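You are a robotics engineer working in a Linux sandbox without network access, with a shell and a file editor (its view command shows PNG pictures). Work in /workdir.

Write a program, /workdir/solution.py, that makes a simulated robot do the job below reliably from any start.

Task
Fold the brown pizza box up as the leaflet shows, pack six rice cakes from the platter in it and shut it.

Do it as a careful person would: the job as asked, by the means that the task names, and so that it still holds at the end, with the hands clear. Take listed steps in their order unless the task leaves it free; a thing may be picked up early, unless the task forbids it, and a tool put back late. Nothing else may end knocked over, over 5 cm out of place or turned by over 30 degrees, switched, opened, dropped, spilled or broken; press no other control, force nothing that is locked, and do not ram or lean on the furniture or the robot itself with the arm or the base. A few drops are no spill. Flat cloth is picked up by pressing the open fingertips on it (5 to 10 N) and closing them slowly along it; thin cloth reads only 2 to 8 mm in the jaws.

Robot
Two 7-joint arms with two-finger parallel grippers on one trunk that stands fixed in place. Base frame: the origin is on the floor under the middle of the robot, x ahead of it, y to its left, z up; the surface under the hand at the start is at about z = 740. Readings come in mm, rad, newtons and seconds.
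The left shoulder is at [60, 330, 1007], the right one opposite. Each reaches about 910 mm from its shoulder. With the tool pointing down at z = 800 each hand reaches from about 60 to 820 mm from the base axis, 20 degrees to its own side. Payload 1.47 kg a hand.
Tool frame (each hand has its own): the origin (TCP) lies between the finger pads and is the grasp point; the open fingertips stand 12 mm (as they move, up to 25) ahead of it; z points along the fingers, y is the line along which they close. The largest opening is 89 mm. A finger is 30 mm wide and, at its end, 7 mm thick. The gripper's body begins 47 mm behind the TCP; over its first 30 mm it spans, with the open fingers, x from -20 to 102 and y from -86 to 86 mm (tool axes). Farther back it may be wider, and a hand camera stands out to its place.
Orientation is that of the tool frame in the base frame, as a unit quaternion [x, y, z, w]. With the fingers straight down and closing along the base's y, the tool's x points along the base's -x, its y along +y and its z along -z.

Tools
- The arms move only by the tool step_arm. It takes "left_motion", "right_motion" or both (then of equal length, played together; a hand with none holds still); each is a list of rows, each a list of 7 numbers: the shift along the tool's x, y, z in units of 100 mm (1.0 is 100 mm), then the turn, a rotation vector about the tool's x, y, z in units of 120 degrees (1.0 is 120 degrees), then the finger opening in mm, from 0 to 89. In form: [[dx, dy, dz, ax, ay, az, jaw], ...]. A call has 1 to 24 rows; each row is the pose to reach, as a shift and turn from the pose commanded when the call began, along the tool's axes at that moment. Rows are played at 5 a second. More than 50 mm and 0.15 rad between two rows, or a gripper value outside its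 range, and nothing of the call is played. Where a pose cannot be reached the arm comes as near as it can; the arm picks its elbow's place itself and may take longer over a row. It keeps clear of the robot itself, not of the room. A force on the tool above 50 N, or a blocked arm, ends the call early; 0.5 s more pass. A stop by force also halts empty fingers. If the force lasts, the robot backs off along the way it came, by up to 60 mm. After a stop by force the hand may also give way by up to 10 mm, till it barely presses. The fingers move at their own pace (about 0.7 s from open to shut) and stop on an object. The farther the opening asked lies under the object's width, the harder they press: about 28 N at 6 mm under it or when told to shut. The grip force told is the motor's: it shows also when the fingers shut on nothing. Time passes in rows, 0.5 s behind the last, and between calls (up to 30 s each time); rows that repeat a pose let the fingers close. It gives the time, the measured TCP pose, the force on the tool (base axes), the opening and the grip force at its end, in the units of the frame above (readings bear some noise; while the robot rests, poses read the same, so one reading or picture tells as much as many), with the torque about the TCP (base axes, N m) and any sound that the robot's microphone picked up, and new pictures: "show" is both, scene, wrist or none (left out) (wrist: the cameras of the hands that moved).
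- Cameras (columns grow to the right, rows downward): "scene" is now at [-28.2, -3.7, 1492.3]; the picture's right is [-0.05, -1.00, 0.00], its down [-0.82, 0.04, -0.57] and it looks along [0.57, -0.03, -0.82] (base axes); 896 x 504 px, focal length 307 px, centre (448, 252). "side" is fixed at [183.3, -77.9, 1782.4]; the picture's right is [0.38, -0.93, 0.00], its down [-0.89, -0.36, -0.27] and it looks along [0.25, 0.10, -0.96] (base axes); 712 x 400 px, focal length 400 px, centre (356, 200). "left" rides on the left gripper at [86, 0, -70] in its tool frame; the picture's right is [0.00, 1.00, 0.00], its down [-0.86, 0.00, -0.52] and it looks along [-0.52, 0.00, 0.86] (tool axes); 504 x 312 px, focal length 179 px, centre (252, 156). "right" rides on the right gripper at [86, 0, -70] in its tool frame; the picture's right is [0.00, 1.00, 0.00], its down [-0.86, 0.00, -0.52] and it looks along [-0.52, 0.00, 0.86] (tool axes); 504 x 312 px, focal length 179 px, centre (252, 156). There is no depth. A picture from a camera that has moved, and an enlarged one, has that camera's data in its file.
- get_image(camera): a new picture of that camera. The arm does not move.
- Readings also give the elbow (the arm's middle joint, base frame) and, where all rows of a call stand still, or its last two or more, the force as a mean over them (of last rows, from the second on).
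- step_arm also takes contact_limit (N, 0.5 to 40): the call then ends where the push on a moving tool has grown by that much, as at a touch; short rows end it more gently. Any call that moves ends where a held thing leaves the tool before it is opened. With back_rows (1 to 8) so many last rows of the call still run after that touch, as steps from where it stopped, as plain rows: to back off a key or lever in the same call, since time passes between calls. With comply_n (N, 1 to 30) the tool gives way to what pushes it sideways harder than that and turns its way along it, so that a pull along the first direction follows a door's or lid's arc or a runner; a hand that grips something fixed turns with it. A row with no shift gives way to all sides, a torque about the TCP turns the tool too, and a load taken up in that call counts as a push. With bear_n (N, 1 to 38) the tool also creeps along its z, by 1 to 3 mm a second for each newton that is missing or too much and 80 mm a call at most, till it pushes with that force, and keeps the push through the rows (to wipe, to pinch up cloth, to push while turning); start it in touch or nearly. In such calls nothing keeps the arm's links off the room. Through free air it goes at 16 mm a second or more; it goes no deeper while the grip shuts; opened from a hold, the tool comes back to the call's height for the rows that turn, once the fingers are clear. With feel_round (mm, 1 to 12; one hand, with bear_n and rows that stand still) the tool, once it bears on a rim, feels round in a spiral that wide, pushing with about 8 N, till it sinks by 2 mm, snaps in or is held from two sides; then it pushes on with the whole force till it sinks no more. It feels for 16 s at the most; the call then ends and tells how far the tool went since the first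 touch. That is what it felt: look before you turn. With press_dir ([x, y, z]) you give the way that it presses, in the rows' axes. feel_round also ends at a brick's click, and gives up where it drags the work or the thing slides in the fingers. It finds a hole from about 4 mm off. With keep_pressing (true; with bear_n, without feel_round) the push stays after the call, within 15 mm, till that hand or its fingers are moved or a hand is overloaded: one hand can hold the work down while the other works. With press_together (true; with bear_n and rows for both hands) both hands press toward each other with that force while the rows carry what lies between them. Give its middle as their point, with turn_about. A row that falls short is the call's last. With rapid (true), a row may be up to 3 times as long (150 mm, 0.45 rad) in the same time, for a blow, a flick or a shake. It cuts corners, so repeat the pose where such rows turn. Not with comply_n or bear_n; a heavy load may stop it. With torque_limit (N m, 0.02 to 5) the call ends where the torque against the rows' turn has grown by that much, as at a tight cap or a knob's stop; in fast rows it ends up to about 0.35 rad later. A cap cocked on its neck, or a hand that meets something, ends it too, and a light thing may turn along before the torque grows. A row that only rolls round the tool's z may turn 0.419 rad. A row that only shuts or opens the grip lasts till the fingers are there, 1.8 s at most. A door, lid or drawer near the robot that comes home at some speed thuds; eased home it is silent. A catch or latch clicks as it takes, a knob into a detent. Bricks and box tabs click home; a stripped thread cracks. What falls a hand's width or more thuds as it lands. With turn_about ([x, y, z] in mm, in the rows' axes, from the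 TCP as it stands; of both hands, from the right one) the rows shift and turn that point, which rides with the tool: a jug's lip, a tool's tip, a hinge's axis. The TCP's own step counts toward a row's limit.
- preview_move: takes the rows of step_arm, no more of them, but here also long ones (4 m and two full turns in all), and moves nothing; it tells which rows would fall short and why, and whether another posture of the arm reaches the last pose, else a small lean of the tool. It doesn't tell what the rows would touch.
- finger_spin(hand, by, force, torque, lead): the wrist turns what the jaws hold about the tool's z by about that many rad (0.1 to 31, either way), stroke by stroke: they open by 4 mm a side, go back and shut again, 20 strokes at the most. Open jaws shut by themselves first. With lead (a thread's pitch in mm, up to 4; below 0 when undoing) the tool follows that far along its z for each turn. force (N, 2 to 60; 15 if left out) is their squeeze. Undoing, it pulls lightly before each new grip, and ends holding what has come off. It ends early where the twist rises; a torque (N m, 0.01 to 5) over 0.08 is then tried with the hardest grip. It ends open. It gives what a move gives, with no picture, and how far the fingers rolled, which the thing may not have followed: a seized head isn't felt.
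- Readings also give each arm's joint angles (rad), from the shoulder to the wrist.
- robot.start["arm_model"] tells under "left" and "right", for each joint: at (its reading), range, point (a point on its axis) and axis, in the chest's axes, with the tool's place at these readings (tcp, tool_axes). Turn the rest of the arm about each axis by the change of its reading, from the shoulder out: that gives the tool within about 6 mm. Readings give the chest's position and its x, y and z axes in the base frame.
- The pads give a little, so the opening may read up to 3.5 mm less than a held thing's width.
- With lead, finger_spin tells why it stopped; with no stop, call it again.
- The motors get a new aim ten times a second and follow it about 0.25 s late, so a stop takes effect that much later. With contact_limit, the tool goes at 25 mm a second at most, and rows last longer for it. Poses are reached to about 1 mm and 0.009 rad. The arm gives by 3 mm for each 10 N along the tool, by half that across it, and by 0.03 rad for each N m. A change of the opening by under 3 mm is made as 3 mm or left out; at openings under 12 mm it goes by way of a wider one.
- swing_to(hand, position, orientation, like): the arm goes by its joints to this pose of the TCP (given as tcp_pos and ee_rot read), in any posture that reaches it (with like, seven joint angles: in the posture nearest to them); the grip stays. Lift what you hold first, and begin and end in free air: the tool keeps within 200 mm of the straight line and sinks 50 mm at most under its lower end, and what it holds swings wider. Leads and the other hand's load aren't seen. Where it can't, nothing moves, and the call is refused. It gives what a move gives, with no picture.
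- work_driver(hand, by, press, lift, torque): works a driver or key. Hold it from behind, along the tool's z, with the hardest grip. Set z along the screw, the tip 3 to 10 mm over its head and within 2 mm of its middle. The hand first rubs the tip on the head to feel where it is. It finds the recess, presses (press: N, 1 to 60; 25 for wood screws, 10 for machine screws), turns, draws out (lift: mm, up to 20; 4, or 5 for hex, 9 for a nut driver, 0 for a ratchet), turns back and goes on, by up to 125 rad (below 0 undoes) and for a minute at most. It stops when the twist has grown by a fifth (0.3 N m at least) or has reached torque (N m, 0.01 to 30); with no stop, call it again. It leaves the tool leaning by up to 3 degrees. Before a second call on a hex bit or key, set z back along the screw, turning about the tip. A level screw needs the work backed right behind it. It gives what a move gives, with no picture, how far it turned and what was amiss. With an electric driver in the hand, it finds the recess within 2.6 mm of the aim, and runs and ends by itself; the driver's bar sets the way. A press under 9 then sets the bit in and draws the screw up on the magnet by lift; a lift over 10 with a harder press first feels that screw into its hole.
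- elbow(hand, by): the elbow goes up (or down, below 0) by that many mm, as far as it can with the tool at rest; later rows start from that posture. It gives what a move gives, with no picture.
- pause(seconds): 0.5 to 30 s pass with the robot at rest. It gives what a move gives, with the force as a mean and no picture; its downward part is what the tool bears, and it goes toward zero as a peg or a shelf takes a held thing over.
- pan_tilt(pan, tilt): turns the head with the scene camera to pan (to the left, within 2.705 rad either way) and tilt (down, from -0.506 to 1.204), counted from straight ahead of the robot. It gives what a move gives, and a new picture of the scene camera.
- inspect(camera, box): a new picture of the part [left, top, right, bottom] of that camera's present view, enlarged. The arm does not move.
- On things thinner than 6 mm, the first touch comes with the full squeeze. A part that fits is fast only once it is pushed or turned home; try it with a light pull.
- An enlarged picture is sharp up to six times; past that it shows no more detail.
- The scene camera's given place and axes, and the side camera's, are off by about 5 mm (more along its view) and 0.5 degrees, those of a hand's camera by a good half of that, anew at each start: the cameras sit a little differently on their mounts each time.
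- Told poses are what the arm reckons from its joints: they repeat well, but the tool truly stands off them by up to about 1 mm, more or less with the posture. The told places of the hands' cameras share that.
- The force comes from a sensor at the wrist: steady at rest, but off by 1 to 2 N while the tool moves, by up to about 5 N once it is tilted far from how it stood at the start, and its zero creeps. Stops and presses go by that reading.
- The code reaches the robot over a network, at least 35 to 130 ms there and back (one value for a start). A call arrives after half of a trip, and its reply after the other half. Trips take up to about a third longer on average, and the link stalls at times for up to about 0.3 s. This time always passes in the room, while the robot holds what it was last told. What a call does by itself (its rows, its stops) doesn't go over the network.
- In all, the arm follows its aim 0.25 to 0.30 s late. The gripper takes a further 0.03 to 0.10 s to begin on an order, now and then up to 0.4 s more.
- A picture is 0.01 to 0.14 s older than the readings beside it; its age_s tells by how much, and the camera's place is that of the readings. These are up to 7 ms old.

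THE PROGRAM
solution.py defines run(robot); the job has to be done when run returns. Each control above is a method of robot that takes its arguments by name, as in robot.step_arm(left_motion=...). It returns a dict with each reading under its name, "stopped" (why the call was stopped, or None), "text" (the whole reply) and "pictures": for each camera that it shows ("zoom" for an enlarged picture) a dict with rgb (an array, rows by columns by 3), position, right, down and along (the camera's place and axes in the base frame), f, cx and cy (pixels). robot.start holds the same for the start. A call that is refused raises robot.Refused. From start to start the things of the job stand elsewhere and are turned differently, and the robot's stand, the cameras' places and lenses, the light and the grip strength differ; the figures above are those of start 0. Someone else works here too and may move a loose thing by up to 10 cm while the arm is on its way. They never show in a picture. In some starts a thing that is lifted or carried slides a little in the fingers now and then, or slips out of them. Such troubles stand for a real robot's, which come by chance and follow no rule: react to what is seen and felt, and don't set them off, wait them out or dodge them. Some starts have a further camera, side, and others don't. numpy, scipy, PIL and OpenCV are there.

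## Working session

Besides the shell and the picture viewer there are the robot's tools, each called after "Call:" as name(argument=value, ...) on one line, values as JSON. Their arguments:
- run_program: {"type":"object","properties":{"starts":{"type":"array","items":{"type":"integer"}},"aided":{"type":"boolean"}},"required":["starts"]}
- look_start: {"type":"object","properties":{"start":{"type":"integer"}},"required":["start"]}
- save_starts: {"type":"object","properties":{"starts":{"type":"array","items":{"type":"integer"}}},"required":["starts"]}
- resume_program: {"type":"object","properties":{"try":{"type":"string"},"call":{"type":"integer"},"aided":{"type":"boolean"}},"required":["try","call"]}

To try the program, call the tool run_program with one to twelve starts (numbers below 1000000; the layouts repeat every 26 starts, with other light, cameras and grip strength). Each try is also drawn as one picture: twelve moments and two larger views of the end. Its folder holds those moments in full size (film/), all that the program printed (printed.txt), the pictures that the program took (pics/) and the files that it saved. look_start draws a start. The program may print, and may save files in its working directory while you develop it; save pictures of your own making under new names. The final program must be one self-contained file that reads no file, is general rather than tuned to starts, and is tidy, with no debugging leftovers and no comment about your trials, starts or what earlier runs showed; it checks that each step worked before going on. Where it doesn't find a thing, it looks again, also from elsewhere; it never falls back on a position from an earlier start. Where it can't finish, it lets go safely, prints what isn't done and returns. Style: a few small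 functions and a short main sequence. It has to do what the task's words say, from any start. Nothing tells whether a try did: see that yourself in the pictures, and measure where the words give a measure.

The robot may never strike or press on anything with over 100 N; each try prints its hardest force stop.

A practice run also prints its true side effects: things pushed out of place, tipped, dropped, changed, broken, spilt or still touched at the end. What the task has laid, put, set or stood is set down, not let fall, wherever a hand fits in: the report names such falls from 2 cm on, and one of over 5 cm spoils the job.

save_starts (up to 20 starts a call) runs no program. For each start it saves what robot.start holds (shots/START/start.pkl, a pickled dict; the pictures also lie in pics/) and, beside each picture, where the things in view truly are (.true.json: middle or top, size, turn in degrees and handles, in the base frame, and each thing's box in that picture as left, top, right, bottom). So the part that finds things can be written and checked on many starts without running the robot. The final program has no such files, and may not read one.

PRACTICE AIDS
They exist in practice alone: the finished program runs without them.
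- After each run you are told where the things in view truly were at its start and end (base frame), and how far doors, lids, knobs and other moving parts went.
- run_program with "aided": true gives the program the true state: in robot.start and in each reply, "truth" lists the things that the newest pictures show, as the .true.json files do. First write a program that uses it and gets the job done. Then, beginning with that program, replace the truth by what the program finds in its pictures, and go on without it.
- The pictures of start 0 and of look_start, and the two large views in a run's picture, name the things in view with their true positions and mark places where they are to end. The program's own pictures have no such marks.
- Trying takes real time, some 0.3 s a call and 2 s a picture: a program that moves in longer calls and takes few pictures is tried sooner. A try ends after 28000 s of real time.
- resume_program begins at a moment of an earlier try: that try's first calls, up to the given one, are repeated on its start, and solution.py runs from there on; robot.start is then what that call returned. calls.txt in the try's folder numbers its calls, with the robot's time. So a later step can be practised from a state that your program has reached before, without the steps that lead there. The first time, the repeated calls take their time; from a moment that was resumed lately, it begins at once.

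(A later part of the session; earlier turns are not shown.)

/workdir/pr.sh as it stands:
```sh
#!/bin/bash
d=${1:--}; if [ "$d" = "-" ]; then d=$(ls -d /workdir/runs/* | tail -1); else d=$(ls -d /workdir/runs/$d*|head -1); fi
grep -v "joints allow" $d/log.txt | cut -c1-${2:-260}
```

Call:
run_program(starts=[0,1,2,3,4,5,7,11,16,17], aided=true)

```text
start 0: the program ran to its end; ended at 337 s after 287 calls; force stops 0; side effects: none; picture: runs/023_start0/film.png
truly, at the start (base frame, mm): brown pizza box middle [463.0, 117.0, 741.0], turned 0.0 degrees; rice cake middle [500.0, -242.0, 758.0], turned -94.0 degrees; brown pizza box inside top [463.0, 118.0, 743.0], turned 0.0 degrees; rice cake middle [500.0, -168.0, 758.0], turned -94.0 degrees; rice cake middle [575.0, -168.0, 758.0], turned -89.0 degrees; rice cake middle [425.0, -242.0, 758.0], turned -87.0 degrees; rice cake middle [575.0, -242.0, 758.0], turned -89.0 degrees; rice cake middle [425.0, -168.0, 758.0], turned -87.0 degrees; brown pizza box left side middle [352.0, 117.0, 741.0], turned to 0.0 degrees (shut 90.0, open 0.0); platter middle [500.0, -205.0, 746.0], turned -90.0 degrees; brown pizza box left front ear middle [352.0, -1.0, 741.0], turned to -0.0 degrees (shut 90.0, open 0.0); brown pizza box front wall middle [463.0, 0.0, 741.0], turned to -0.0 degrees (shut 90.0, open 0.0); brown pizza box wall top middle [463.0, -29.0, 741.0], turned to -0.0 degrees (shut 90.0, open 0.0); brown pizza box inner wall middle [463.0, -56.0, 741.0], turned to 0.0 degrees (shut 90.0, open 0.0); brown pizza box left back ear middle [352.0, 233.0, 741.0], turned to 0.0 degrees (shut 90.0, open 0.0); brown pizza box back wall middle [463.0, 233.0, 741.0], turned to -0.0 degrees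 (shut 90.0, open 0.0)
truly, at the end (base frame, mm): brown pizza box middle [422.0, 269.0, 741.0], turned 24.0 degrees; rice cake middle [353.0, -26.0, 754.0], turned -9.0 degrees; brown pizza box inside top [421.0, 271.0, 743.0], turned 24.0 degrees; rice cake middle [354.0, -23.0, 782.0], turned -75.0 degrees; rice cake middle [393.0, 22.0, 754.0], turned -72.0 degrees; rice cake middle [412.0, -37.0, 761.0], turned -83.0 degrees; rice cake middle [458.0, -29.0, 754.0], turned -90.0 degrees; rice cake middle [575.0, -242.0, 758.0], turned -89.0 degrees; brown pizza box right front ear middle [512.0, 213.0, 768.0], turned to 88.4 degrees (shut 90.0, open 0.0); brown pizza box inner wall middle [477.0, 148.0, 786.0], turned to 35.2 degrees (shut 90.0, open 0.0); brown pizza box right side middle [502.0, 306.0, 767.0], turned to 86.6 degrees (shut 90.0, open 0.0); brown pizza box left front ear middle [405.0, 164.0, 768.0], turned to 88.6 degrees (shut 90.0, open 0.0); brown pizza box front wall middle [469.0, 164.0, 749.0], turned to 16.6 degrees (shut 90.0, open 0.0); brown pizza box wall top middle [480.0, 141.0, 759.0], turned to 56.7 degrees (shut 90.0, open 0.0); brown pizza box left side middle [342.0, 233.0, 767.0], turned to 87.3 degrees (shut 90.0, open 0.0); brown pizza box right back ear middle [440.0, 374.0, 768.0], turned to 91.8 degrees (shut 90.0, open 0.0)
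truly, parts that move: brown pizza box left side turns from 90 (shut) to 0 (open) degrees: 0 at the start, 0 to 147.3 on the way, 87.3 at the end; brown pizza box left front ear turns from 90 (shut) to 0 (open) degrees: -0 at the start, -30 to 171.6 on the way, 88.6 at the end; brown pizza box front wall turns from 90 (shut) to 0 (open) degrees: -0 at the start, -0 to 89.1 on the way, 16.6 at the end; brown pizza box wall top turns from 90 (shut) to 0 (open) degrees: -0 at the start, -0 to 98.3 on the way, 56.7 at the end; brown pizza box inner wall turns from 90 (shut) to 0 (open) degrees: 0 at the start, 0 to 63.1 on the way, 35.2 at the end; brown pizza box left back ear turns from 90 (shut) to 0 (open) degrees: 0 at the start, -30 to 172 on the way, 90.1 at the end; brown pizza box back wall turns from 90 (shut) to 0 (open) degrees: -0 at the start, -0 to 81.6 on the way, 13.5 at the end; brown pizza box lid turns from 90 (shut) to 0 (open) degrees: 0 at the start, -0.2 to 2.3 on the way, -0.2 at the end

start 1: the program ran to its end; ended at 366 s after 284 calls; force stops 1, the hardest at 56 N; side effects: gift box on the floor; rice cake was dropped, not set down; rice cake was dropped, not set down; rice cake was let fall 73 cm into its place; rice cake was let fall 72 cm into its place; picture: runs/023_start1/film.png
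truly, at the start (base frame, mm): brown pizza box middle [600.0, 116.0, 741.0], turned 0.0 degrees; rice cake middle [600.0, -168.0, 758.0], turned -94.0 degrees; brown pizza box inside top [600.0, 118.0, 743.0], turned 0.0 degrees; rice cake middle [525.0, -168.0, 758.0], turned -87.0 degrees; rice cake middle [675.0, -168.0, 758.0], turned -89.0 degrees; rice cake middle [675.0, -242.0, 758.0], turned -89.0 degrees; rice cake middle [525.0, -242.0, 758.0], turned -87.0 degrees; rice cake middle [600.0, -242.0, 758.0], turned -94.0 degrees; brown pizza box left side middle [488.0, 116.0, 741.0], turned to 0.0 degrees (shut 90.0, open 0.0); brown pizza box left front ear middle [488.0, -1.0, 741.0], turned to -0.0 degrees (shut 90.0, open 0.0); brown pizza box left back ear middle [489.0, 233.0, 741.0], turned to 0.0 degrees (shut 90.0, open 0.0); brown pizza box front wall middle [600.0, 0.0, 741.0], turned to -0.0 degrees (shut 90.0, open 0.0); brown pizza box back wall middle [600.0, 233.0, 741.0], turned to -0.0 degrees (shut 90.0, open 0.0); brown pizza box wall top middle [600.0, -29.0, 741.0], turned to -0.0 degrees (shut 90.0, open 0.0); brown pizza box inner wall middle [600.0, -57.0, 741.0], turned to 0.0 degrees (shut 90.0, open 0.0); brown pizza box left lid wing middle [498.0, 348.0, 741.0], turned to 0.0 degrees (shut 90.0, open 0.0)
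truly, at the end (base frame, mm): brown pizza box middle [397.0, 210.0, 1.0], turned -98.0 degrees; rice cake middle [440.0, 253.0, 754.0], turned 172.0 degrees; brown pizza box inside top [399.0, 209.0, 3.0], turned -98.0 degrees; rice cake middle [427.0, 261.0, 17.0], turned -16.0 degrees; rice cake middle [474.0, 187.0, 754.0], turned -166.0 degrees; rice cake middle [414.0, 192.0, 17.0], turned -134.0 degrees; rice cake middle [488.0, 110.0, 754.0], turned -164.0 degrees; rice cake middle [653.0, -222.0, 758.0], turned -87.0 degrees; platter middle [600.0, -205.0, 746.0], turned -90.0 degrees
truly, parts that move: brown pizza box left side turns from 90 (shut) to 0 (open) degrees: 0 at the start, 0 to 146.8 on the way, 86.7 at the end; brown pizza box left front ear turns from 90 (shut) to 0 (open) degrees: -0 at the start, -27.9 to 171.8 on the way, 90.9 at the end; brown pizza box left back ear turns from 90 (shut) to 0 (open) degrees: 0 at the start, -27.9 to 172 on the way, 90.2 at the end; brown pizza box front wall turns from 90 (shut) to 0 (open) degrees: -0 at the start, -0 to 90.2 on the way, 50.8 at the end; brown pizza box back wall turns from 90 (shut) to 0 (open) degrees: -0 at the start, -0.2 to 85.2 on the way, 30.4 at the end; brown pizza box wall top turns from 90 (shut) to 0 (open) degrees: -0 at the start, -0 to 97.3 on the way, 57 at the end; brown pizza box inner wall turns from 90 (shut) to 0 (open) degrees: 0 at the start, 0 to 63.3 on the way, 35.4 at the end; brown pizza box left lid wing turns from 90 (shut) to 0 (open) degrees: 0 at the start, 0 to 0.3 on the way, 0.3 at the end

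start 2: the program ran to its end; ended at 237 s after 201 calls; force stops 1, the hardest at 50 N; side effects: gift box lid is still touched; picture: runs/023_start2/film.png
truly, at the start (base frame, mm): brown pizza box middle [650.0, 116.0, 741.0], turned 0.0 degrees; rice cake middle [650.0, -168.0, 758.0], turned -94.0 degrees; brown pizza box inside top [650.0, 118.0, 743.0], turned 0.0 degrees; rice cake middle [725.0, -168.0, 758.0], turned -89.0 degrees; rice cake middle [575.0, -168.0, 758.0], turned -87.0 degrees; rice cake middle [575.0, -242.0, 758.0], turned -87.0 degrees; rice cake middle [650.0, -242.0, 758.0], turned -94.0 degrees; rice cake middle [725.0, -242.0, 758.0], turned -89.0 degrees; brown pizza box left side middle [538.0, 116.0, 741.0], turned to 0.0 degrees (shut 90.0, open 0.0); brown pizza box left back ear middle [539.0, 233.0, 741.0], turned to 0.0 degrees (shut 90.0, open 0.0); platter middle [650.0, -205.0, 746.0], turned -90.0 degrees; brown pizza box left front ear middle [538.0, -1.0, 741.0], turned to -0.0 degrees (shut 90.0, open 0.0); steel cup middle [430.0, -620.0, 779.0], turned 0.0 degrees; brown pizza box left lid wing middle [548.0, 348.0, 741.0], turned to 0.0 degrees (shut 90.0, open 0.0); brown pizza box back wall middle [650.0, 233.0, 741.0], turned to -0.0 degrees (shut 90.0, open 0.0); brown pizza box front wall middle [650.0, 0.0, 741.0], turned to -0.0 degrees (shut 90.0, open 0.0)
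truly, at the end (base frame, mm): brown pizza box middle [574.0, 114.0, 770.0], turned 24.0 degrees; rice cake middle [650.0, -168.0, 758.0], turned -94.0 degrees; brown pizza box inside top [573.0, 116.0, 771.0], turned 24.0 degrees; rice cake middle [725.0, -168.0, 758.0], turned -89.0 degrees; rice cake middle [575.0, -168.0, 758.0], turned -87.0 degrees; rice cake middle [575.0, -242.0, 758.0], turned -87.0 degrees; rice cake middle [650.0, -242.0, 758.0], turned -94.0 degrees; rice cake middle [725.0, -242.0, 758.0], turned -89.0 degrees; brown pizza box lid middle [482.0, 318.0, 742.0], turned to -0.5 degrees (shut 90.0, open 0.0); brown pizza box lid flap middle [438.0, 415.0, 742.0], turned to 0.5 degrees (shut 90.0, open 0.0); brown pizza box right lid wing middle [568.0, 361.0, 755.0], turned to 44.3 degrees (shut 90.0, open 0.0); brown pizza box left lid wing middle [388.0, 279.0, 742.0], turned to 1.0 degrees (shut 90.0, open 0.0); brown pizza box back wall middle [528.0, 216.0, 742.0], turned to 18.8 degrees (shut 90.0, open 0.0); brown pizza box right back ear middle [591.0, 224.0, 768.0], turned to 88.7 degrees (shut 90.0, open 0.0); brown pizza box left back ear middle [480.0, 174.0, 768.0], turned to 88.9 degrees (shut 90.0, open 0.0); brown pizza box right side middle [651.0, 158.0, 794.0], turned to 85.5 degrees (shut 90.0, open 0.0)
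truly, parts that move: brown pizza box left side turns from 90 (shut) to 0 (open) degrees: 0 at the start, 0 to 145.5 on the way, 86.1 at the end; brown pizza box left back ear turns from 90 (shut) to 0 (open) degrees: 0 at the start, -25.9 to 172 on the way, 88.9 at the end; brown pizza box left front ear turns from 90 (shut) to 0 (open) degrees: -0 at the start, -26 to 171 on the way, 89.8 at the end; brown pizza box left lid wing turns from 90 (shut) to 0 (open) degrees: 0 at the start, 0 to 1.3 on the way, 1 at the end; brown pizza box back wall turns from 90 (shut) to 0 (open) degrees: -0 at the start, -0 to 85.3 on the way, 18.8 at the end; brown pizza box front wall turns from 90 (shut) to 0 (open) degrees: -0 at the start, -0 to 89.3 on the way, 50.6 at the end; brown pizza box lid turns from 90 (shut) to 0 (open) degrees: 0 at the start, -1.5 to 0 on the way, -0.5 at the end; brown pizza box right lid wing turns from 90 (shut) to 0 (open) degrees: 0 at the start, 0 to 84.3 on the way, 44.3 at the end

start 3: the program ran to its end; ended at 297 s after 229 calls; force stops 1, the hardest at 53 N; side effects: gift box inner is still touched; rice cake is still touched; rice cake was let fall 3 cm into its place; picture: runs/023_start3/film.png
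truly, at the start (base frame, mm): brown pizza box middle [600.0, 116.0, 741.0], turned 0.0 degrees; rice cake middle [675.0, -168.0, 758.0], turned -89.0 degrees; brown pizza box inside top [600.0, 118.0, 743.0], turned 0.0 degrees; rice cake middle [525.0, -242.0, 758.0], turned -87.0 degrees; rice cake middle [525.0, -168.0, 758.0], turned -87.0 degrees; rice cake middle [600.0, -242.0, 758.0], turned -94.0 degrees; rice cake middle [600.0, -168.0, 758.0], turned -94.0 degrees; rice cake middle [675.0, -242.0, 758.0], turned -89.0 degrees; brown pizza box left side middle [488.0, 116.0, 741.0], turned to 0.0 degrees (shut 90.0, open 0.0); brown pizza box left back ear middle [489.0, 233.0, 741.0], turned to 0.0 degrees (shut 90.0, open 0.0); brown pizza box left front ear middle [488.0, -1.0, 741.0], turned to -0.0 degrees (shut 90.0, open 0.0); brown pizza box back wall middle [600.0, 233.0, 741.0], turned to -0.0 degrees (shut 90.0, open 0.0); brown pizza box front wall middle [600.0, 0.0, 741.0], turned to -0.0 degrees (shut 90.0, open 0.0); brown pizza box left lid wing middle [498.0, 348.0, 741.0], turned to 0.0 degrees (shut 90.0, open 0.0); brown pizza box wall top middle [600.0, -29.0, 741.0], turned to -0.0 degrees (shut 90.0, open 0.0); brown pizza box inner wall middle [600.0, -57.0, 741.0], turned to 0.0 degrees (shut 90.0, open 0.0)
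truly, at the end (base frame, mm): brown pizza box middle [467.0, 139.0, 741.0], turned 2.0 degrees; rice cake middle [419.0, 113.0, 764.0], turned 105.0 degrees; brown pizza box inside top [467.0, 141.0, 743.0], turned 2.0 degrees; rice cake middle [436.0, 37.0, 812.0], turned -83.0 degrees; rice cake middle [600.0, -168.0, 758.0], turned -94.0 degrees; rice cake middle [600.0, -242.0, 758.0], turned -94.0 degrees; rice cake middle [675.0, -242.0, 758.0], turned -89.0 degrees; rice cake middle [675.0, -168.0, 758.0], turned -89.0 degrees; brown pizza box lid flap middle [459.0, 425.0, 843.0], turned to 103.2 degrees (shut 90.0, open 0.0); brown pizza box inner wall middle [470.0, 46.0, 791.0], turned to 51.1 degrees (shut 90.0, open 0.0); brown pizza box wall top middle [471.0, 20.0, 785.0], turned to 68.3 degrees (shut 90.0, open 0.0); brown pizza box left front ear middle [412.0, 51.0, 767.0], turned to 93.8 degrees (shut 90.0, open 0.0); brown pizza box front wall middle [470.0, 33.0, 762.0], turned to 53.7 degrees (shut 90.0, open 0.0); brown pizza box right front ear middle [527.0, 56.0, 767.0], turned to 97.0 degrees (shut 90.0, open 0.0); brown pizza box lid middle [461.0, 357.0, 794.0], turned to -2.4 degrees (shut 90.0, open 0.0); brown pizza box left side middle [381.0, 137.0, 767.0], turned to 89.9 degrees (shut 90.0, open 0.0)
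truly, parts that move: brown pizza box left side turns from 90 (shut) to 0 (open) degrees: 0 at the start, 0 to 146.7 on the way, 89.9 at the end; brown pizza box left back ear turns from 90 (shut) to 0 (open) degrees: 0 at the start, -27.9 to 170.6 on the way, 88.6 at the end; brown pizza box left front ear turns from 90 (shut) to 0 (open) degrees: -0 at the start, -27.9 to 170.7 on the way, 93.8 at the end; brown pizza box back wall turns from 90 (shut) to 0 (open) degrees: -0 at the start, -0 to 85.6 on the way, 21.7 at the end; brown pizza box front wall turns from 90 (shut) to 0 (open) degrees: -0 at the start, -0 to 88.8 on the way, 53.7 at the end; brown pizza box left lid wing turns from 90 (shut) to 0 (open) degrees: 0 at the start, 0 to 172 on the way, 96.1 at the end; brown pizza box wall top turns from 90 (shut) to 0 (open) degrees: -0 at the start, -0 to 98 on the way, 68.3 at the end; brown pizza box inner wall turns from 90 (shut) to 0 (open) degrees: 0 at the start, -0.1 to 76.7 on the way, 51.1 at the end

start 4: the program ran to its end; ended at 270 s after 225 calls; force stops 1, the hardest at 50 N; side effects: gift box inner is still touched; picture: runs/023_start4/film.png
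truly, at the start (base frame, mm): brown pizza box middle [600.0, 116.0, 741.0], turned 0.0 degrees; rice cake middle [675.0, -242.0, 758.0], turned -89.0 degrees; brown pizza box inside top [600.0, 118.0, 743.0], turned 0.0 degrees; rice cake middle [600.0, -168.0, 758.0], turned -94.0 degrees; rice cake middle [525.0, -242.0, 758.0], turned -87.0 degrees; rice cake middle [675.0, -168.0, 758.0], turned -89.0 degrees; rice cake middle [525.0, -168.0, 758.0], turned -87.0 degrees; rice cake middle [600.0, -242.0, 758.0], turned -94.0 degrees; brown pizza box left side middle [488.0, 116.0, 741.0], turned to 0.0 degrees (shut 90.0, open 0.0); brown pizza box left back ear middle [489.0, 233.0, 741.0], turned to 0.0 degrees (shut 90.0, open 0.0); brown pizza box back wall middle [600.0, 233.0, 741.0], turned to -0.0 degrees (shut 90.0, open 0.0); brown pizza box left front ear middle [488.0, -1.0, 741.0], turned to -0.0 degrees (shut 90.0, open 0.0); brown pizza box left lid wing middle [498.0, 348.0, 741.0], turned to 0.0 degrees (shut 90.0, open 0.0); brown pizza box front wall middle [600.0, 0.0, 741.0], turned to -0.0 degrees (shut 90.0, open 0.0); brown pizza box lid middle [600.0, 345.0, 741.0], turned to 0.0 degrees (shut 90.0, open 0.0); brown pizza box wall top middle [600.0, -29.0, 741.0], turned to -0.0 degrees (shut 90.0, open 0.0)
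truly, at the end (base frame, mm): brown pizza box middle [503.0, -33.0, 748.0], turned 13.0 degrees; rice cake middle [447.0, -10.0, 761.0], turned -77.0 degrees; brown pizza box inside top [502.0, -31.0, 749.0], turned 13.0 degrees; rice cake middle [607.0, -183.0, 758.0], turned -82.0 degrees; rice cake middle [537.0, -198.0, 758.0], turned -79.0 degrees; rice cake middle [675.0, -169.0, 758.0], turned -88.0 degrees; rice cake middle [601.0, -243.0, 758.0], turned -94.0 degrees; rice cake middle [676.0, -243.0, 758.0], turned -88.0 degrees; brown pizza box wall top middle [534.0, -171.0, 772.0], turned to -12.9 degrees (shut 90.0, open 0.0); brown pizza box inner wall middle [540.0, -198.0, 773.0], turned to -8.3 degrees (shut 90.0, open 0.0); brown pizza box front wall middle [528.0, -145.0, 763.0], turned to 17.6 degrees (shut 90.0, open 0.0); brown pizza box left front ear middle [464.0, -131.0, 780.0], turned to 88.1 degrees (shut 90.0, open 0.0); brown pizza box right front ear middle [580.0, -105.0, 781.0], turned to 87.8 degrees (shut 90.0, open 0.0); platter middle [601.0, -206.0, 746.0], turned -89.0 degrees; brown pizza box left side middle [416.0, -51.0, 772.0], turned to 86.4 degrees (shut 90.0, open 0.0); brown pizza box right side middle [588.0, -12.0, 773.0], turned to 85.6 degrees (shut 90.0, open 0.0)
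truly, parts that move: brown pizza box left side turns from 90 (shut) to 0 (open) degrees: 0 at the start, 0 to 146.6 on the way, 86.4 at the end; brown pizza box left back ear turns from 90 (shut) to 0 (open) degrees: 0 at the start, -27.9 to 171.5 on the way, 91.1 at the end; brown pizza box back wall turns from 90 (shut) to 0 (open) degrees: -0 at the start, -0 to 85.5 on the way, 23 at the end; brown pizza box left front ear turns from 90 (shut) to 0 (open) degrees: -0 at the start, -27.9 to 172 on the way, 88.1 at the end; brown pizza box left lid wing turns from 90 (shut) to 0 (open) degrees: 0 at the start, 0 to 172 on the way, 95.6 at the end; brown pizza box front wall turns from 90 (shut) to 0 (open) degrees: -0 at the start, -0 to 88.8 on the way, 17.6 at the end; brown pizza box lid turns from 90 (shut) to 0 (open) degrees: 0 at the start, -1.8 to 0 on the way, -1.8 at the end; brown pizza box wall top turns from 90 (shut) to 0 (open) degrees: -0 at the start, -12.9 to 98 on the way, -12.9 at the end

start 5: the program ran to its end; ended at 380 s after 287 calls; force stops 0; side effects: gift box on the floor; rice cake was dropped, not set down; rice cake was dropped, not set down; rice cake was let fall 73 cm into its place; rice cake was let fall 72 cm into its place; picture: runs/023_start5/film.png
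truly, at the start (base frame, mm): brown pizza box middle [600.0, 116.0, 741.0], turned 0.0 degrees; rice cake middle [600.0, -168.0, 758.0], turned -94.0 degrees; brown pizza box inside top [600.0, 118.0, 743.0], turned 0.0 degrees; rice cake middle [675.0, -168.0, 758.0], turned -89.0 degrees; rice cake middle [525.0, -168.0, 758.0], turned -87.0 degrees; rice cake middle [600.0, -242.0, 758.0], turned -94.0 degrees; rice cake middle [675.0, -242.0, 758.0], turned -89.0 degrees; rice cake middle [525.0, -242.0, 758.0], turned -87.0 degrees; platter middle [600.0, -205.0, 746.0], turned -90.0 degrees; brown pizza box left side middle [488.0, 116.0, 741.0], turned to 0.0 degrees (shut 90.0, open 0.0); brown pizza box left front ear middle [488.0, -1.0, 741.0], turned to -0.0 degrees (shut 90.0, open 0.0); brown pizza box front wall middle [600.0, 0.0, 741.0], turned to -0.0 degrees (shut 90.0, open 0.0); brown pizza box left back ear middle [489.0, 233.0, 741.0], turned to 0.0 degrees (shut 90.0, open 0.0); brown pizza box wall top middle [600.0, -29.0, 741.0], turned to -0.0 degrees (shut 90.0, open 0.0); brown pizza box inner wall middle [600.0, -57.0, 741.0], turned to 0.0 degrees (shut 90.0, open 0.0); brown pizza box back wall middle [600.0, 233.0, 741.0], turned to -0.0 degrees (shut 90.0, open 0.0)
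truly, at the end (base frame, mm): brown pizza box middle [387.0, 243.0, 1.0], turned -44.0 degrees; rice cake middle [448.0, 276.0, 754.0], turned -144.0 degrees; brown pizza box inside top [388.0, 244.0, 3.0], turned -44.0 degrees; rice cake middle [312.0, 258.0, 17.0], turned -133.0 degrees; rice cake middle [533.0, 164.0, 754.0], turned -108.0 degrees; rice cake middle [355.0, 182.0, 25.0], turned -125.0 degrees; rice cake middle [567.0, 140.0, 754.0], turned -108.0 degrees; rice cake middle [515.0, 109.0, 754.0], turned -64.0 degrees; platter middle [600.0, -205.0, 746.0], turned -90.0 degrees; box leaflet middle [952.0, 68.0, 873.0], turned -102.0 degrees
truly, parts that move: brown pizza box left side turns from 90 (shut) to 0 (open) degrees: 0 at the start, 0 to 145.8 on the way, 86.5 at the end; brown pizza box left front ear turns from 90 (shut) to 0 (open) degrees: -0 at the start, -26.9 to 170.3 on the way, 87.9 at the end; brown pizza box front wall turns from 90 (shut) to 0 (open) degrees: -0 at the start, -0 to 88.8 on the way, 50.4 at the end; brown pizza box left back ear turns from 90 (shut) to 0 (open) degrees: 0 at the start, -26.9 to 172 on the way, 90 at the end; brown pizza box wall top turns from 90 (shut) to 0 (open) degrees: -0 at the start, -0 to 97.6 on the way, 57 at the end; brown pizza box inner wall turns from 90 (shut) to 0 (open) degrees: 0 at the start, 0 to 63.1 on the way, 35.6 at the end; brown pizza box back wall turns from 90 (shut) to 0 (open) degrees: -0 at the start, -0 to 85.6 on the way, 26.6 at the end; brown pizza box lid turns from 90 (shut) to 0 (open) degrees: 0 at the start, -1.5 to 0.1 on the way, 0 at the end

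start 7: the program ran to its end; ended at 278 s after 225 calls; force stops 1, the hardest at 62 N; side effects: gift box inner is still touched; rice cake is still touched; picture: runs/023_start7/film.png
truly, at the start (base frame, mm): brown pizza box middle [500.0, 116.0, 741.0], turned 0.0 degrees; rice cake middle [425.0, -168.0, 758.0], turned -87.0 degrees; brown pizza box inside top [500.0, 118.0, 743.0], turned 0.0 degrees; rice cake middle [575.0, -168.0, 758.0], turned -89.0 degrees; rice cake middle [500.0, -168.0, 758.0], turned -94.0 degrees; rice cake middle [575.0, -242.0, 758.0], turned -89.0 degrees; rice cake middle [425.0, -242.0, 758.0], turned -87.0 degrees; rice cake middle [500.0, -242.0, 758.0], turned -94.0 degrees; brown pizza box front wall middle [500.0, 0.0, 741.0], turned to -0.0 degrees (shut 90.0, open 0.0); brown pizza box left side middle [388.0, 116.0, 741.0], turned to 0.0 degrees (shut 90.0, open 0.0); brown pizza box left front ear middle [388.0, -1.0, 741.0], turned to -0.0 degrees (shut 90.0, open 0.0); brown pizza box wall top middle [500.0, -29.0, 741.0], turned to -0.0 degrees (shut 90.0, open 0.0); brown pizza box inner wall middle [500.0, -57.0, 741.0], turned to 0.0 degrees (shut 90.0, open 0.0); brown pizza box right side middle [612.0, 116.0, 741.0], turned to 0.0 degrees (shut 90.0, open 0.0); brown pizza box right front ear middle [612.0, -1.0, 741.0], turned to -0.0 degrees (shut 90.0, open 0.0); brown pizza box back wall middle [500.0, 233.0, 741.0], turned to -0.0 degrees (shut 90.0, open 0.0)
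truly, at the end (base frame, mm): brown pizza box middle [354.0, 64.0, 741.0], turned 2.0 degrees; rice cake middle [306.0, 97.0, 757.0], turned -88.0 degrees; brown pizza box inside top [354.0, 65.0, 743.0], turned 2.0 degrees; rice cake middle [310.0, 27.0, 780.0], turned -87.0 degrees; rice cake middle [500.0, -168.0, 758.0], turned -94.0 degrees; rice cake middle [575.0, -242.0, 758.0], turned -89.0 degrees; rice cake middle [500.0, -242.0, 758.0], turned -94.0 degrees; rice cake middle [575.0, -168.0, 758.0], turned -89.0 degrees; brown pizza box lid flap middle [344.0, 364.0, 866.0], turned to 1.3 degrees (shut 90.0, open 0.0); brown pizza box left front ear middle [300.0, -23.0, 766.0], turned to 97.4 degrees (shut 90.0, open 0.0); brown pizza box left side middle [268.0, 61.0, 767.0], turned to 90.4 degrees (shut 90.0, open 0.0); brown pizza box inner wall middle [357.0, -22.0, 791.0], turned to 60.6 degrees (shut 90.0, open 0.0); brown pizza box wall top middle [358.0, -48.0, 789.0], turned to 58.5 degrees (shut 90.0, open 0.0); brown pizza box front wall middle [358.0, -39.0, 764.0], turned to 63.5 degrees (shut 90.0, open 0.0); brown pizza box right front ear middle [415.0, -19.0, 766.0], turned to 97.9 degrees (shut 90.0, open 0.0); brown pizza box left back ear middle [293.0, 148.0, 766.0], turned to 93.2 degrees (shut 90.0, open 0.0)
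truly, parts that move: brown pizza box front wall turns from 90 (shut) to 0 (open) degrees: -0 at the start, -0 to 88.8 on the way, 63.5 at the end; brown pizza box left side turns from 90 (shut) to 0 (open) degrees: 0 at the start, 0 to 146.7 on the way, 90.4 at the end; brown pizza box left front ear turns from 90 (shut) to 0 (open) degrees: -0 at the start, -27.9 to 172 on the way, 97.4 at the end; brown pizza box wall top turns from 90 (shut) to 0 (open) degrees: -0 at the start, -0 to 98.1 on the way, 58.5 at the end; brown pizza box inner wall turns from 90 (shut) to 0 (open) degrees: 0 at the start, 0 to 64.4 on the way, 60.6 at the end; brown pizza box right side turns from 90 (shut) to 0 (open) degrees: 0 at the start, -0.1 to 146.9 on the way, 87 at the end; brown pizza box right front ear turns from 90 (shut) to 0 (open) degrees: -0 at the start, -28.2 to 171.6 on the way, 97.9 at the end; brown pizza box back wall turns from 90 (shut) to 0 (open) degrees: -0 at the start, -0 to 79.1 on the way, 28 at the end

start 11: the program ran to its end; ended at 328 s after 289 calls; force stops 0; side effects: none; picture: runs/023_start11/film.png
truly, at the start (base frame, mm): brown pizza box middle [500.0, 66.0, 741.0], turned 0.0 degrees; rice cake middle [425.0, -292.0, 758.0], turned -87.0 degrees; brown pizza box inside top [500.0, 68.0, 743.0], turned 0.0 degrees; rice cake middle [575.0, -292.0, 758.0], turned -89.0 degrees; rice cake middle [500.0, -292.0, 758.0], turned -94.0 degrees; rice cake middle [425.0, -218.0, 758.0], turned -87.0 degrees; rice cake middle [500.0, -218.0, 758.0], turned -94.0 degrees; rice cake middle [575.0, -218.0, 758.0], turned -89.0 degrees; brown pizza box left side middle [388.0, 66.0, 741.0], turned to 0.0 degrees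 (shut 90.0, open 0.0); brown pizza box back wall middle [500.0, 183.0, 741.0], turned to -0.0 degrees (shut 90.0, open 0.0); brown pizza box left back ear middle [389.0, 183.0, 741.0], turned to 0.0 degrees (shut 90.0, open 0.0); brown pizza box front wall middle [500.0, -50.0, 741.0], turned to -0.0 degrees (shut 90.0, open 0.0); brown pizza box left front ear middle [388.0, -51.0, 741.0], turned to -0.0 degrees (shut 90.0, open 0.0); platter middle [500.0, -255.0, 746.0], turned -90.0 degrees; brown pizza box right side middle [612.0, 66.0, 741.0], turned to 0.0 degrees (shut 90.0, open 0.0); brown pizza box wall top middle [500.0, -79.0, 741.0], turned to -0.0 degrees (shut 90.0, open 0.0)
truly, at the end (base frame, mm): brown pizza box middle [413.0, -91.0, 760.0], turned 95.0 degrees; rice cake middle [349.0, -159.0, 762.0], turned 13.0 degrees; brown pizza box inside top [411.0, -91.0, 761.0], turned 95.0 degrees; rice cake middle [486.0, -160.0, 754.0], turned 0.0 degrees; rice cake middle [507.0, -296.0, 758.0], turned -86.0 degrees; rice cake middle [501.0, -222.0, 758.0], turned -92.0 degrees; rice cake middle [584.0, -242.0, 758.0], turned -81.0 degrees; rice cake middle [578.0, -290.0, 758.0], turned -89.0 degrees; brown pizza box inner wall middle [549.0, -78.0, 826.0], turned to 30.6 degrees (shut 90.0, open 0.0); brown pizza box right front ear middle [496.0, -17.0, 811.0], turned to 69.5 degrees (shut 90.0, open 0.0); brown pizza box wall top middle [551.0, -78.0, 798.0], turned to 48.1 degrees (shut 90.0, open 0.0); brown pizza box front wall middle [526.0, -80.0, 787.0], turned to 6.4 degrees (shut 90.0, open 0.0); brown pizza box left front ear middle [497.0, -143.0, 805.0], turned to 91.6 degrees (shut 90.0, open 0.0); brown pizza box right side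 middle [399.0, 1.0, 784.0], turned to 75.6 degrees (shut 90.0, open 0.0); brown pizza box left side middle [415.0, -179.0, 785.0], turned to 84.8 degrees (shut 90.0, open 0.0); brown pizza box right back ear middle [313.0, -34.0, 772.0], turned to 86.7 degrees (shut 90.0, open 0.0)
truly, parts that move: brown pizza box left side turns from 90 (shut) to 0 (open) degrees: 0 at the start, 0 to 147.8 on the way, 84.8 at the end; brown pizza box back wall turns from 90 (shut) to 0 (open) degrees: -0 at the start, -0 to 86.3 on the way, 21.9 at the end; brown pizza box left back ear turns from 90 (shut) to 0 (open) degrees: 0 at the start, -32.4 to 171.1 on the way, 82.7 at the end; brown pizza box front wall turns from 90 (shut) to 0 (open) degrees: -0 at the start, -8.9 to 90.6 on the way, 6.4 at the end; brown pizza box left front ear turns from 90 (shut) to 0 (open) degrees: -0 at the start, -32.4 to 170 on the way, 91.6 at the end; brown pizza box right side turns from 90 (shut) to 0 (open) degrees: 0 at the start, 0 to 148 on the way, 75.6 at the end; brown pizza box wall top turns from 90 (shut) to 0 (open) degrees: -0 at the start, -0 to 98.1 on the way, 48.1 at the end; brown pizza box lid turns from 90 (shut) to 0 (open) degrees: 0 at the start, -2.6 to 0 on the way, -2.3 at the end

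start 16: the program ran to its end; ended at 272 s after 222 calls; force stops 1, the hardest at 58 N; side effects: gift box inner is still touched; rice cake is still touched; picture: runs/023_start16/film.png
truly, at the start (base frame, mm): brown pizza box middle [500.0, 16.0, 741.0], turned 0.0 degrees; rice cake middle [575.0, -268.0, 758.0], turned -89.0 degrees; brown pizza box inside top [500.0, 18.0, 743.0], turned 0.0 degrees; rice cake middle [425.0, -342.0, 758.0], turned -87.0 degrees; rice cake middle [575.0, -342.0, 758.0], turned -89.0 degrees; rice cake middle [500.0, -268.0, 758.0], turned -94.0 degrees; rice cake middle [425.0, -268.0, 758.0], turned -87.0 degrees; rice cake middle [500.0, -342.0, 758.0], turned -94.0 degrees; brown pizza box left side middle [388.0, 16.0, 741.0], turned to 0.0 degrees (shut 90.0, open 0.0); brown pizza box front wall middle [500.0, -100.0, 741.0], turned to -0.0 degrees (shut 90.0, open 0.0); brown pizza box left front ear middle [388.0, -101.0, 741.0], turned to -0.0 degrees (shut 90.0, open 0.0); brown pizza box wall top middle [500.0, -129.0, 741.0], turned to -0.0 degrees (shut 90.0, open 0.0); brown pizza box back wall middle [500.0, 133.0, 741.0], turned to -0.0 degrees (shut 90.0, open 0.0); platter middle [500.0, -305.0, 746.0], turned -90.0 degrees; brown pizza box right side middle [612.0, 16.0, 741.0], turned to 0.0 degrees (shut 90.0, open 0.0); brown pizza box left back ear middle [389.0, 133.0, 741.0], turned to 0.0 degrees (shut 90.0, open 0.0)
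truly, at the end (base frame, mm): brown pizza box middle [343.0, 42.0, 741.0], turned -4.0 degrees; rice cake middle [309.0, 9.0, 800.0], turned -87.0 degrees; brown pizza box inside top [343.0, 44.0, 743.0], turned -4.0 degrees; rice cake middle [425.0, -268.0, 758.0], turned -87.0 degrees; rice cake middle [575.0, -342.0, 758.0], turned -89.0 degrees; rice cake middle [500.0, -268.0, 758.0], turned -94.0 degrees; rice cake middle [500.0, -342.0, 758.0], turned -94.0 degrees; rice cake middle [575.0, -268.0, 758.0], turned -89.0 degrees; brown pizza box lid flap middle [361.0, 331.0, 836.0], turned to 103.9 degrees (shut 90.0, open 0.0); brown pizza box inner wall middle [338.0, -43.0, 791.0], turned to 60.8 degrees (shut 90.0, open 0.0); brown pizza box left front ear middle [280.0, -36.0, 766.0], turned to 102.5 degrees (shut 90.0, open 0.0); brown pizza box left side middle [257.0, 48.0, 767.0], turned to 91.3 degrees (shut 90.0, open 0.0); brown pizza box wall top middle [336.0, -69.0, 790.0], turned to 58.1 degrees (shut 90.0, open 0.0); brown pizza box front wall middle [336.0, -60.0, 764.0], turned to 64.2 degrees (shut 90.0, open 0.0); brown pizza box right front ear middle [395.0, -44.0, 766.0], turned to 101.4 degrees (shut 90.0, open 0.0); brown pizza box lid middle [357.0, 261.0, 790.0], turned to -1.7 degrees (shut 90.0, open 0.0)
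truly, parts that move: brown pizza box left side turns from 90 (shut) to 0 (open) degrees: 0 at the start, 0 to 148.4 on the way, 91.3 at the end; brown pizza box front wall turns from 90 (shut) to 0 (open) degrees: -0 at the start, -0 to 88.8 on the way, 64.2 at the end; brown pizza box left front ear turns from 90 (shut) to 0 (open) degrees: -0 at the start, -35 to 170.9 on the way, 102.5 at the end; brown pizza box wall top turns from 90 (shut) to 0 (open) degrees: -0 at the start, -0 to 98 on the way, 58.1 at the end; brown pizza box back wall turns from 90 (shut) to 0 (open) degrees: -0 at the start, -0 to 85.5 on the way, 21.3 at the end; brown pizza box right side turns from 90 (shut) to 0 (open) degrees: 0 at the start, 0 to 146.6 on the way, 86.6 at the end; brown pizza box left back ear turns from 90 (shut) to 0 (open) degrees: 0 at the start, -35 to 171.3 on the way, 89.4 at the end; brown pizza box lid turns from 90 (shut) to 0 (open) degrees: 0 at the start, -1.7 to 0 on the way, -1.7 at the end

start 17: the program ran to its end; ended at 158 s after 114 calls; force stops 0; side effects: gift box is still touched; picture: runs/023_start17/film.png
truly, at the start (base frame, mm): brown pizza box middle [550.0, 66.0, 741.0], turned 0.0 degrees; rice cake middle [475.0, -292.0, 758.0], turned -87.0 degrees; brown pizza box inside top [550.0, 68.0, 743.0], turned 0.0 degrees; rice cake middle [625.0, -292.0, 758.0], turned -89.0 degrees; rice cake middle [550.0, -218.0, 758.0], turned -94.0 degrees; rice cake middle [625.0, -218.0, 758.0], turned -89.0 degrees; rice cake middle [550.0, -292.0, 758.0], turned -94.0 degrees; rice cake middle [475.0, -218.0, 758.0], turned -87.0 degrees; brown pizza box left side middle [438.0, 66.0, 741.0], turned to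 0.0 degrees (shut 90.0, open 0.0); brown pizza box left back ear middle [439.0, 183.0, 741.0], turned to 0.0 degrees (shut 90.0, open 0.0); platter middle [550.0, -255.0, 746.0], turned -90.0 degrees; brown pizza box left front ear middle [438.0, -51.0, 741.0], turned to -0.0 degrees (shut 90.0, open 0.0); brown pizza box back wall middle [550.0, 183.0, 741.0], turned to -0.0 degrees (shut 90.0, open 0.0); brown pizza box front wall middle [550.0, -50.0, 741.0], turned to -0.0 degrees (shut 90.0, open 0.0); brown pizza box wall top middle [550.0, -79.0, 741.0], turned to -0.0 degrees (shut 90.0, open 0.0); brown pizza box inner wall middle [550.0, -107.0, 741.0], turned to 0.0 degrees (shut 90.0, open 0.0)
truly, at the end (base frame, mm): brown pizza box middle [409.0, 71.0, 741.0], turned 8.0 degrees; rice cake middle [475.0, -292.0, 758.0], turned -87.0 degrees; brown pizza box inside top [408.0, 72.0, 743.0], turned 8.0 degrees; rice cake middle [625.0, -292.0, 758.0], turned -89.0 degrees; rice cake middle [550.0, -218.0, 758.0], turned -94.0 degrees; rice cake middle [625.0, -218.0, 758.0], turned -89.0 degrees; rice cake middle [550.0, -292.0, 758.0], turned -94.0 degrees; rice cake middle [475.0, -218.0, 758.0], turned -87.0 degrees; brown pizza box front wall middle [425.0, -45.0, 742.0], turned to 0.0 degrees (shut 90.0, open 0.0); brown pizza box wall top middle [429.0, -73.0, 742.0], turned to -0.0 degrees (shut 90.0, open 0.0); brown pizza box back wall middle [393.0, 186.0, 741.0], turned to 0.0 degrees (shut 90.0, open 0.0); brown pizza box left front ear middle [362.0, -25.0, 769.0], turned to 89.4 degrees (shut 90.0, open 0.0); brown pizza box left back ear middle [337.0, 148.0, 769.0], turned to 94.5 degrees (shut 90.0, open 0.0); brown pizza box inner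 wall middle [432.0, -101.0, 742.0], turned to -0.0 degrees (shut 90.0, open 0.0); brown pizza box right front ear middle [488.0, -10.0, 775.0], turned to 85.0 degrees (shut 90.0, open 0.0); brown pizza box right back ear middle [465.0, 167.0, 775.0], turned to 91.8 degrees (shut 90.0, open 0.0)
truly, parts that move: brown pizza box left side turns from 90 (shut) to 0 (open) degrees: 0 at the start, 0 to 146.1 on the way, 85.6 at the end; brown pizza box left back ear turns from 90 (shut) to 0 (open) degrees: 0 at the start, -27.8 to 171.2 on the way, 94.5 at the end; brown pizza box left front ear turns from 90 (shut) to 0 (open) degrees: -0 at the start, -27.8 to 170.3 on the way, 89.4 at the end; brown pizza box back wall turns from 90 (shut) to 0 (open) degrees: -0 at the start, -0 to 12.9 on the way, 0 at the end; brown pizza box front wall turns from 90 (shut) to 0 (open) degrees: -0 at the start, -0 to 0.7 on the way, 0 at the end; brown pizza box wall top turns from 90 (shut) to 0 (open) degrees: -0 at the start, -0 to -0 on the way, -0 at the end; brown pizza box inner wall turns from 90 (shut) to 0 (open) degrees: 0 at the start, 0 to 0 on the way, -0 at the end; brown pizza box lid turns from 90 (shut) to 0 (open) degrees: 0 at the start, 0 to 0 on the way, 0 at the end
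```

```bash
cd /workdir; ./pr.sh 023_start1 170 | sed -e 's/ nS=[0-9]*//; s/ fS=[0-9]*//' | awk '/== 4/{p=1} p' | head -70
```

```text
   == 4 fold_far_wall t=83.4: x=485 y=105 yaw=9.0 fFE=-12 nFE=-13 fBE=-12
pinched l t=91.4 e=[ 0.2 -1.2  0.1] F=[-0.3 -1.8  1.1] w=9.0 g=5.5 
   ear t=93.1: x=485 y=105 yaw=9.0 fBE=92 fFE=-12 nFE=-13
pinched l t=99.4 e=[1.5 1.4 0.3] F=[2.8 4.5 0. ] w=10.5 g=1.7 
   ear t=101.1: x=489 y=103 yaw=8.0 nBE=91 fFE=-12 nFE=-13
   == 5 back_ears t=104.5: x=489 y=103 yaw=8.0 fFE=-12 fBE=92 nFE=-13
   shifted t=116.6: x=446 y=102 yaw=0.0 nBE=91 fFE=-12 nFE=-13
press left [-2.   4.3 25. ]
   held t=122.9: x=446 y=102 yaw=0.0 nBE=91 fBE=92 fFE=-12
pinched r t=131.7 e=[-0.1 -0.2 -0.5] F=[-0.6  0.7  0.2] w=10.5 g=0.8 
   ear t=133.5: x=446 y=102 yaw=0.0 fFE=89 nBE=91 fBE=92
pinched r t=141.3 e=[ 0.  -0.3  0.2] F=[-0.1  0.5  0.2] w=9.4 g=0.0 
   ear t=143.1: x=447 y=102 yaw=0.0 nFE=93 nBE=91 fBE=92
   == 6 front_ears t=146.5: x=447 y=102 yaw=0.0 nBE=91 fBE=92 fFE=89
   raised t=152.8: x=451 y=102 yaw=2.0 nBE=91 fBE=92 nFE=93 IW=2 WT=4
   == 7 raise_front t=156.8: x=451 y=102 yaw=2.0 nBE=91 fBE=92 FW=44
   max t=165.2: x=450 y=102 yaw=2.0 IW=8 WT=88 FW=36 nBE=91 fFE=89 nFE=93 fBE=92
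max r t=165.2 e=[-0.4  0.7  3. ] F=[-4.  -0.6  5.6] w=3.5 g=8.7 
   == 8 crease_front t=168.4: x=451 y=102 yaw=3.0 nBE=91 fBE=92 WT=46 FW=36
over r t=174.3 e=[-0.1  2.5  2.7] F=[-1.3 -0.6  4.9] w=0.0 g=18.9 
   over t=174.3: x=451 y=102 yaw=3.0 WT=69 IW=3 FW=88 fFE=92 nBE=91 fBE=92 nFE=93
press right [-4.5 -1.1 19.7]
   ridge t=176.8: x=451 y=102 yaw=3.0 WT=96 IW=2 FW=83 fFE=89 nBE=91 fBE=92 nFE=93
   let go t=180.1: x=451 y=102 yaw=3.0 WT=97 IW=2 FW=83 fFE=89 nFE=93 nBE=91
tuck 45 l t=183.5 e=[ 0.7 -0.1  1.8] F=[-0.1  1.3  3.7] w=0.0 g=16.8 
tuck 45 r t=183.5 e=[ 1.9  7.  14.7] F=[-3.4  2.9 23.5] w=0.0 g=18.6 
   tuck t=183.5: x=451 y=102 yaw=3.0 WT=90 IW=43 FW=87 fFE=90 nFE=90 nBE=91
tuck 75 l t=185.4 e=[0.6 1.7 0.8] F=[0.4 3.1 3.5] w=0.0 g=19.2 
tuck 75 r t=185.4 e=[ 2.1  7.1 14. ] F=[-3.2  3.2 22.7] w=0.0 g=18.6 
   tuck t=185.4: x=451 y=102 yaw=3.0 tilt=2 WT=97 IW=62 FW=89 nFE=90 fFE=90 nBE=91
tuck 84 l t=186.9 e=[1.2 3.6 1.5] F=[-2.1  7.7  6.3] w=0.0 g=18.6 
tuck 84 r t=186.9 e=[ 3.2  5.4 14.1] F=[-2.2  1.3 22.6] w=0.0 g=18.5 
   tuck t=186.9: x=451 y=99 yaw=3.0 WT=97 IW=62 FW=89 nFE=90 fFE=90 nBE=91
tuck 90 l t=188.2 e=[1.4 4.4 1.9] F=[-2.4  9.9  7.2] w=0.0 g=18.6 
tuck 90 r t=188.2 e=[ 3.8  3.6 13.8] F=[-1.9 -0.8 23.1] w=0.0 g=18.3 
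   tuck t=188.2: x=449 y=96 yaw=5.0 WT=97 IW=62 FW=89 nFE=90 fFE=90 nBE=91
more l t=189.4 e=[1.4 5.9 1.8] F=[-3.5 12.9  8.3] w=0.0 g=18.5 
more r t=189.4 e=[ 4.3  2.9 13.9] F=[-1.8 -2.3 23.2] w=0.0 g=18.9 
   more t=189.4: x=448 y=95 yaw=6.0 WT=97 IW=62 FW=89 nFE=90 fFE=90 nBE=91
more l t=190.7 e=[1.6 7.4 1.8] F=[-4.1 15.1  9.1] w=0.0 g=18.6 
more r t=190.7 e=[ 4.9  1.5 13.8] F=[-1.3 -3.4 23.3] w=0.0 g=18.5 
   more t=190.7: x=448 y=93 yaw=6.0 WT=97 IW=63 FW=89 nFE=90 fFE=90 nBE=91
more l t=192.0 e=[1.7 8.3 1.9] F=[-4.  17.8  9.9] w=0.0 g=19.0 
more r t=192.0 e=[ 5.5  0.3 14.1] F=[-0.9 -4.9 23.4] w=0.0 g=18.6 
   more t=192.0: x=447 y=91 yaw=7.0 WT=97 IW=63 FW=89 nFE=90 fFE=90 nBE=91
more l t=193.3 e=[1.7 9.1 1.8] F=[-4.7 19.2 10.1] w=0.0 g=18.5 
more r t=193.3 e=[ 6.2 -1.  14.1] F=[-0.6 -6.3 23.5] w=0.0 g=18.5 
   more t=193.3: x=446 y=89 yaw=8.0 WT=96 IW=63 FW=89 nFE=90 fFE=90 nBE=91
more l t=194.6 e=[2.  9.4 2.1] F=[-4.3 19.5 10.9] w=0.0 g=18.6 
more r t=194.6 e=[ 6.7 -2.6 13.9] F=[-0.3 -8.1 23.7] w=0.0 g=18.7 
   more t=194.6: x=444 y=86 yaw=10.0 WT=96 IW=63 FW=89 nFE=90 fFE=90 nBE=91
   == 9 roll_front t=200.8: x=431 y=115 yaw=10.0 IW=35 WT=57 fBE=92 fFE=89 FW=51 nFE=91
NOT LOCKED
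   == 10 place_tray t=200.8: x=431 y=115 yaw=10.0 IW=35 WT=57 fBE=92 fFE=89 FW=51 nFE=91
press right [-6.  -5.6 21.3]
   raised t=212.8: x=432 y=115 yaw=11.0 BW=85 fBE=92 nBE=91 nFE=91 fFE=89
   == 11 raise_lid t=216.2: x=432 y=115 yaw=11.0 fBE=92 nBE=91 BW=28 nFE=91
down r t=223.6 e=[1.1 0.7 6.6] F=[-2.4 -3.4  8.5] w=0.0 g=19.0 
   down t=223.6: x=414 y=108 yaw=9.0 tilt=31 BW=22 fBE=92 nBE=91
   held t=228.8: x=356 y=42 yaw=22.0 tilt=70 fW=12 LID=3 BW=30 fBE=92 nBE=90
max l t=228.8 e=[3.7 3.7 1.6] F=[ 8.8  6.2 -0.8] w=0.0 g=18.8 
   == 12 fold_far_wing t=232.1: x=355 y=53 yaw=14.0 tilt=63 fW=2 BW=30 fBE=92 nBE=90
SHORT/STOP ['left'] None [array([-0.2,  0.8, 58.8])] ["left hand out of reach, approached as far as the arm can: row 9 (row 9: the arm would meet the robot's body; short 
SHORT/STOP ['left'] None [array([-6.9, 25.1, 88.6])] ["left hand out of reach, approached as far as the arm can: row 1 (row 1: the arm would meet the robot's body; short 
SHORT/STOP ['left'] None [array([-90.8,  29.4,  60.1])] ["left hand out of reach, approached as far as the arm can: row 1 (row 1: the arm would meet the robot's body; sho
   held t=239.1: x=355 y=53 yaw=14.0 tilt=63 fW=2 BW=30 fBE=92 nBE=90
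max l t=239.1 e=[0. 0. 0.] F=[0.3 0.8 0.9] w=0.0 g=18.7 
   == 13 fold_near_wing t=242.9: x=355 y=53 yaw=14.0 tilt=63 fW=2 BW=30 fBE=92 nBE=90
   held t=259.1: x=355 y=53 yaw=14.0 tilt=63 fW=2 BW=30 fBE=92 nBE=90
max l t=259.1 e=[ 0.7 -0.4  0.6] F=[0.1 0.4 0.3] w=0.0 g=18.4 
```

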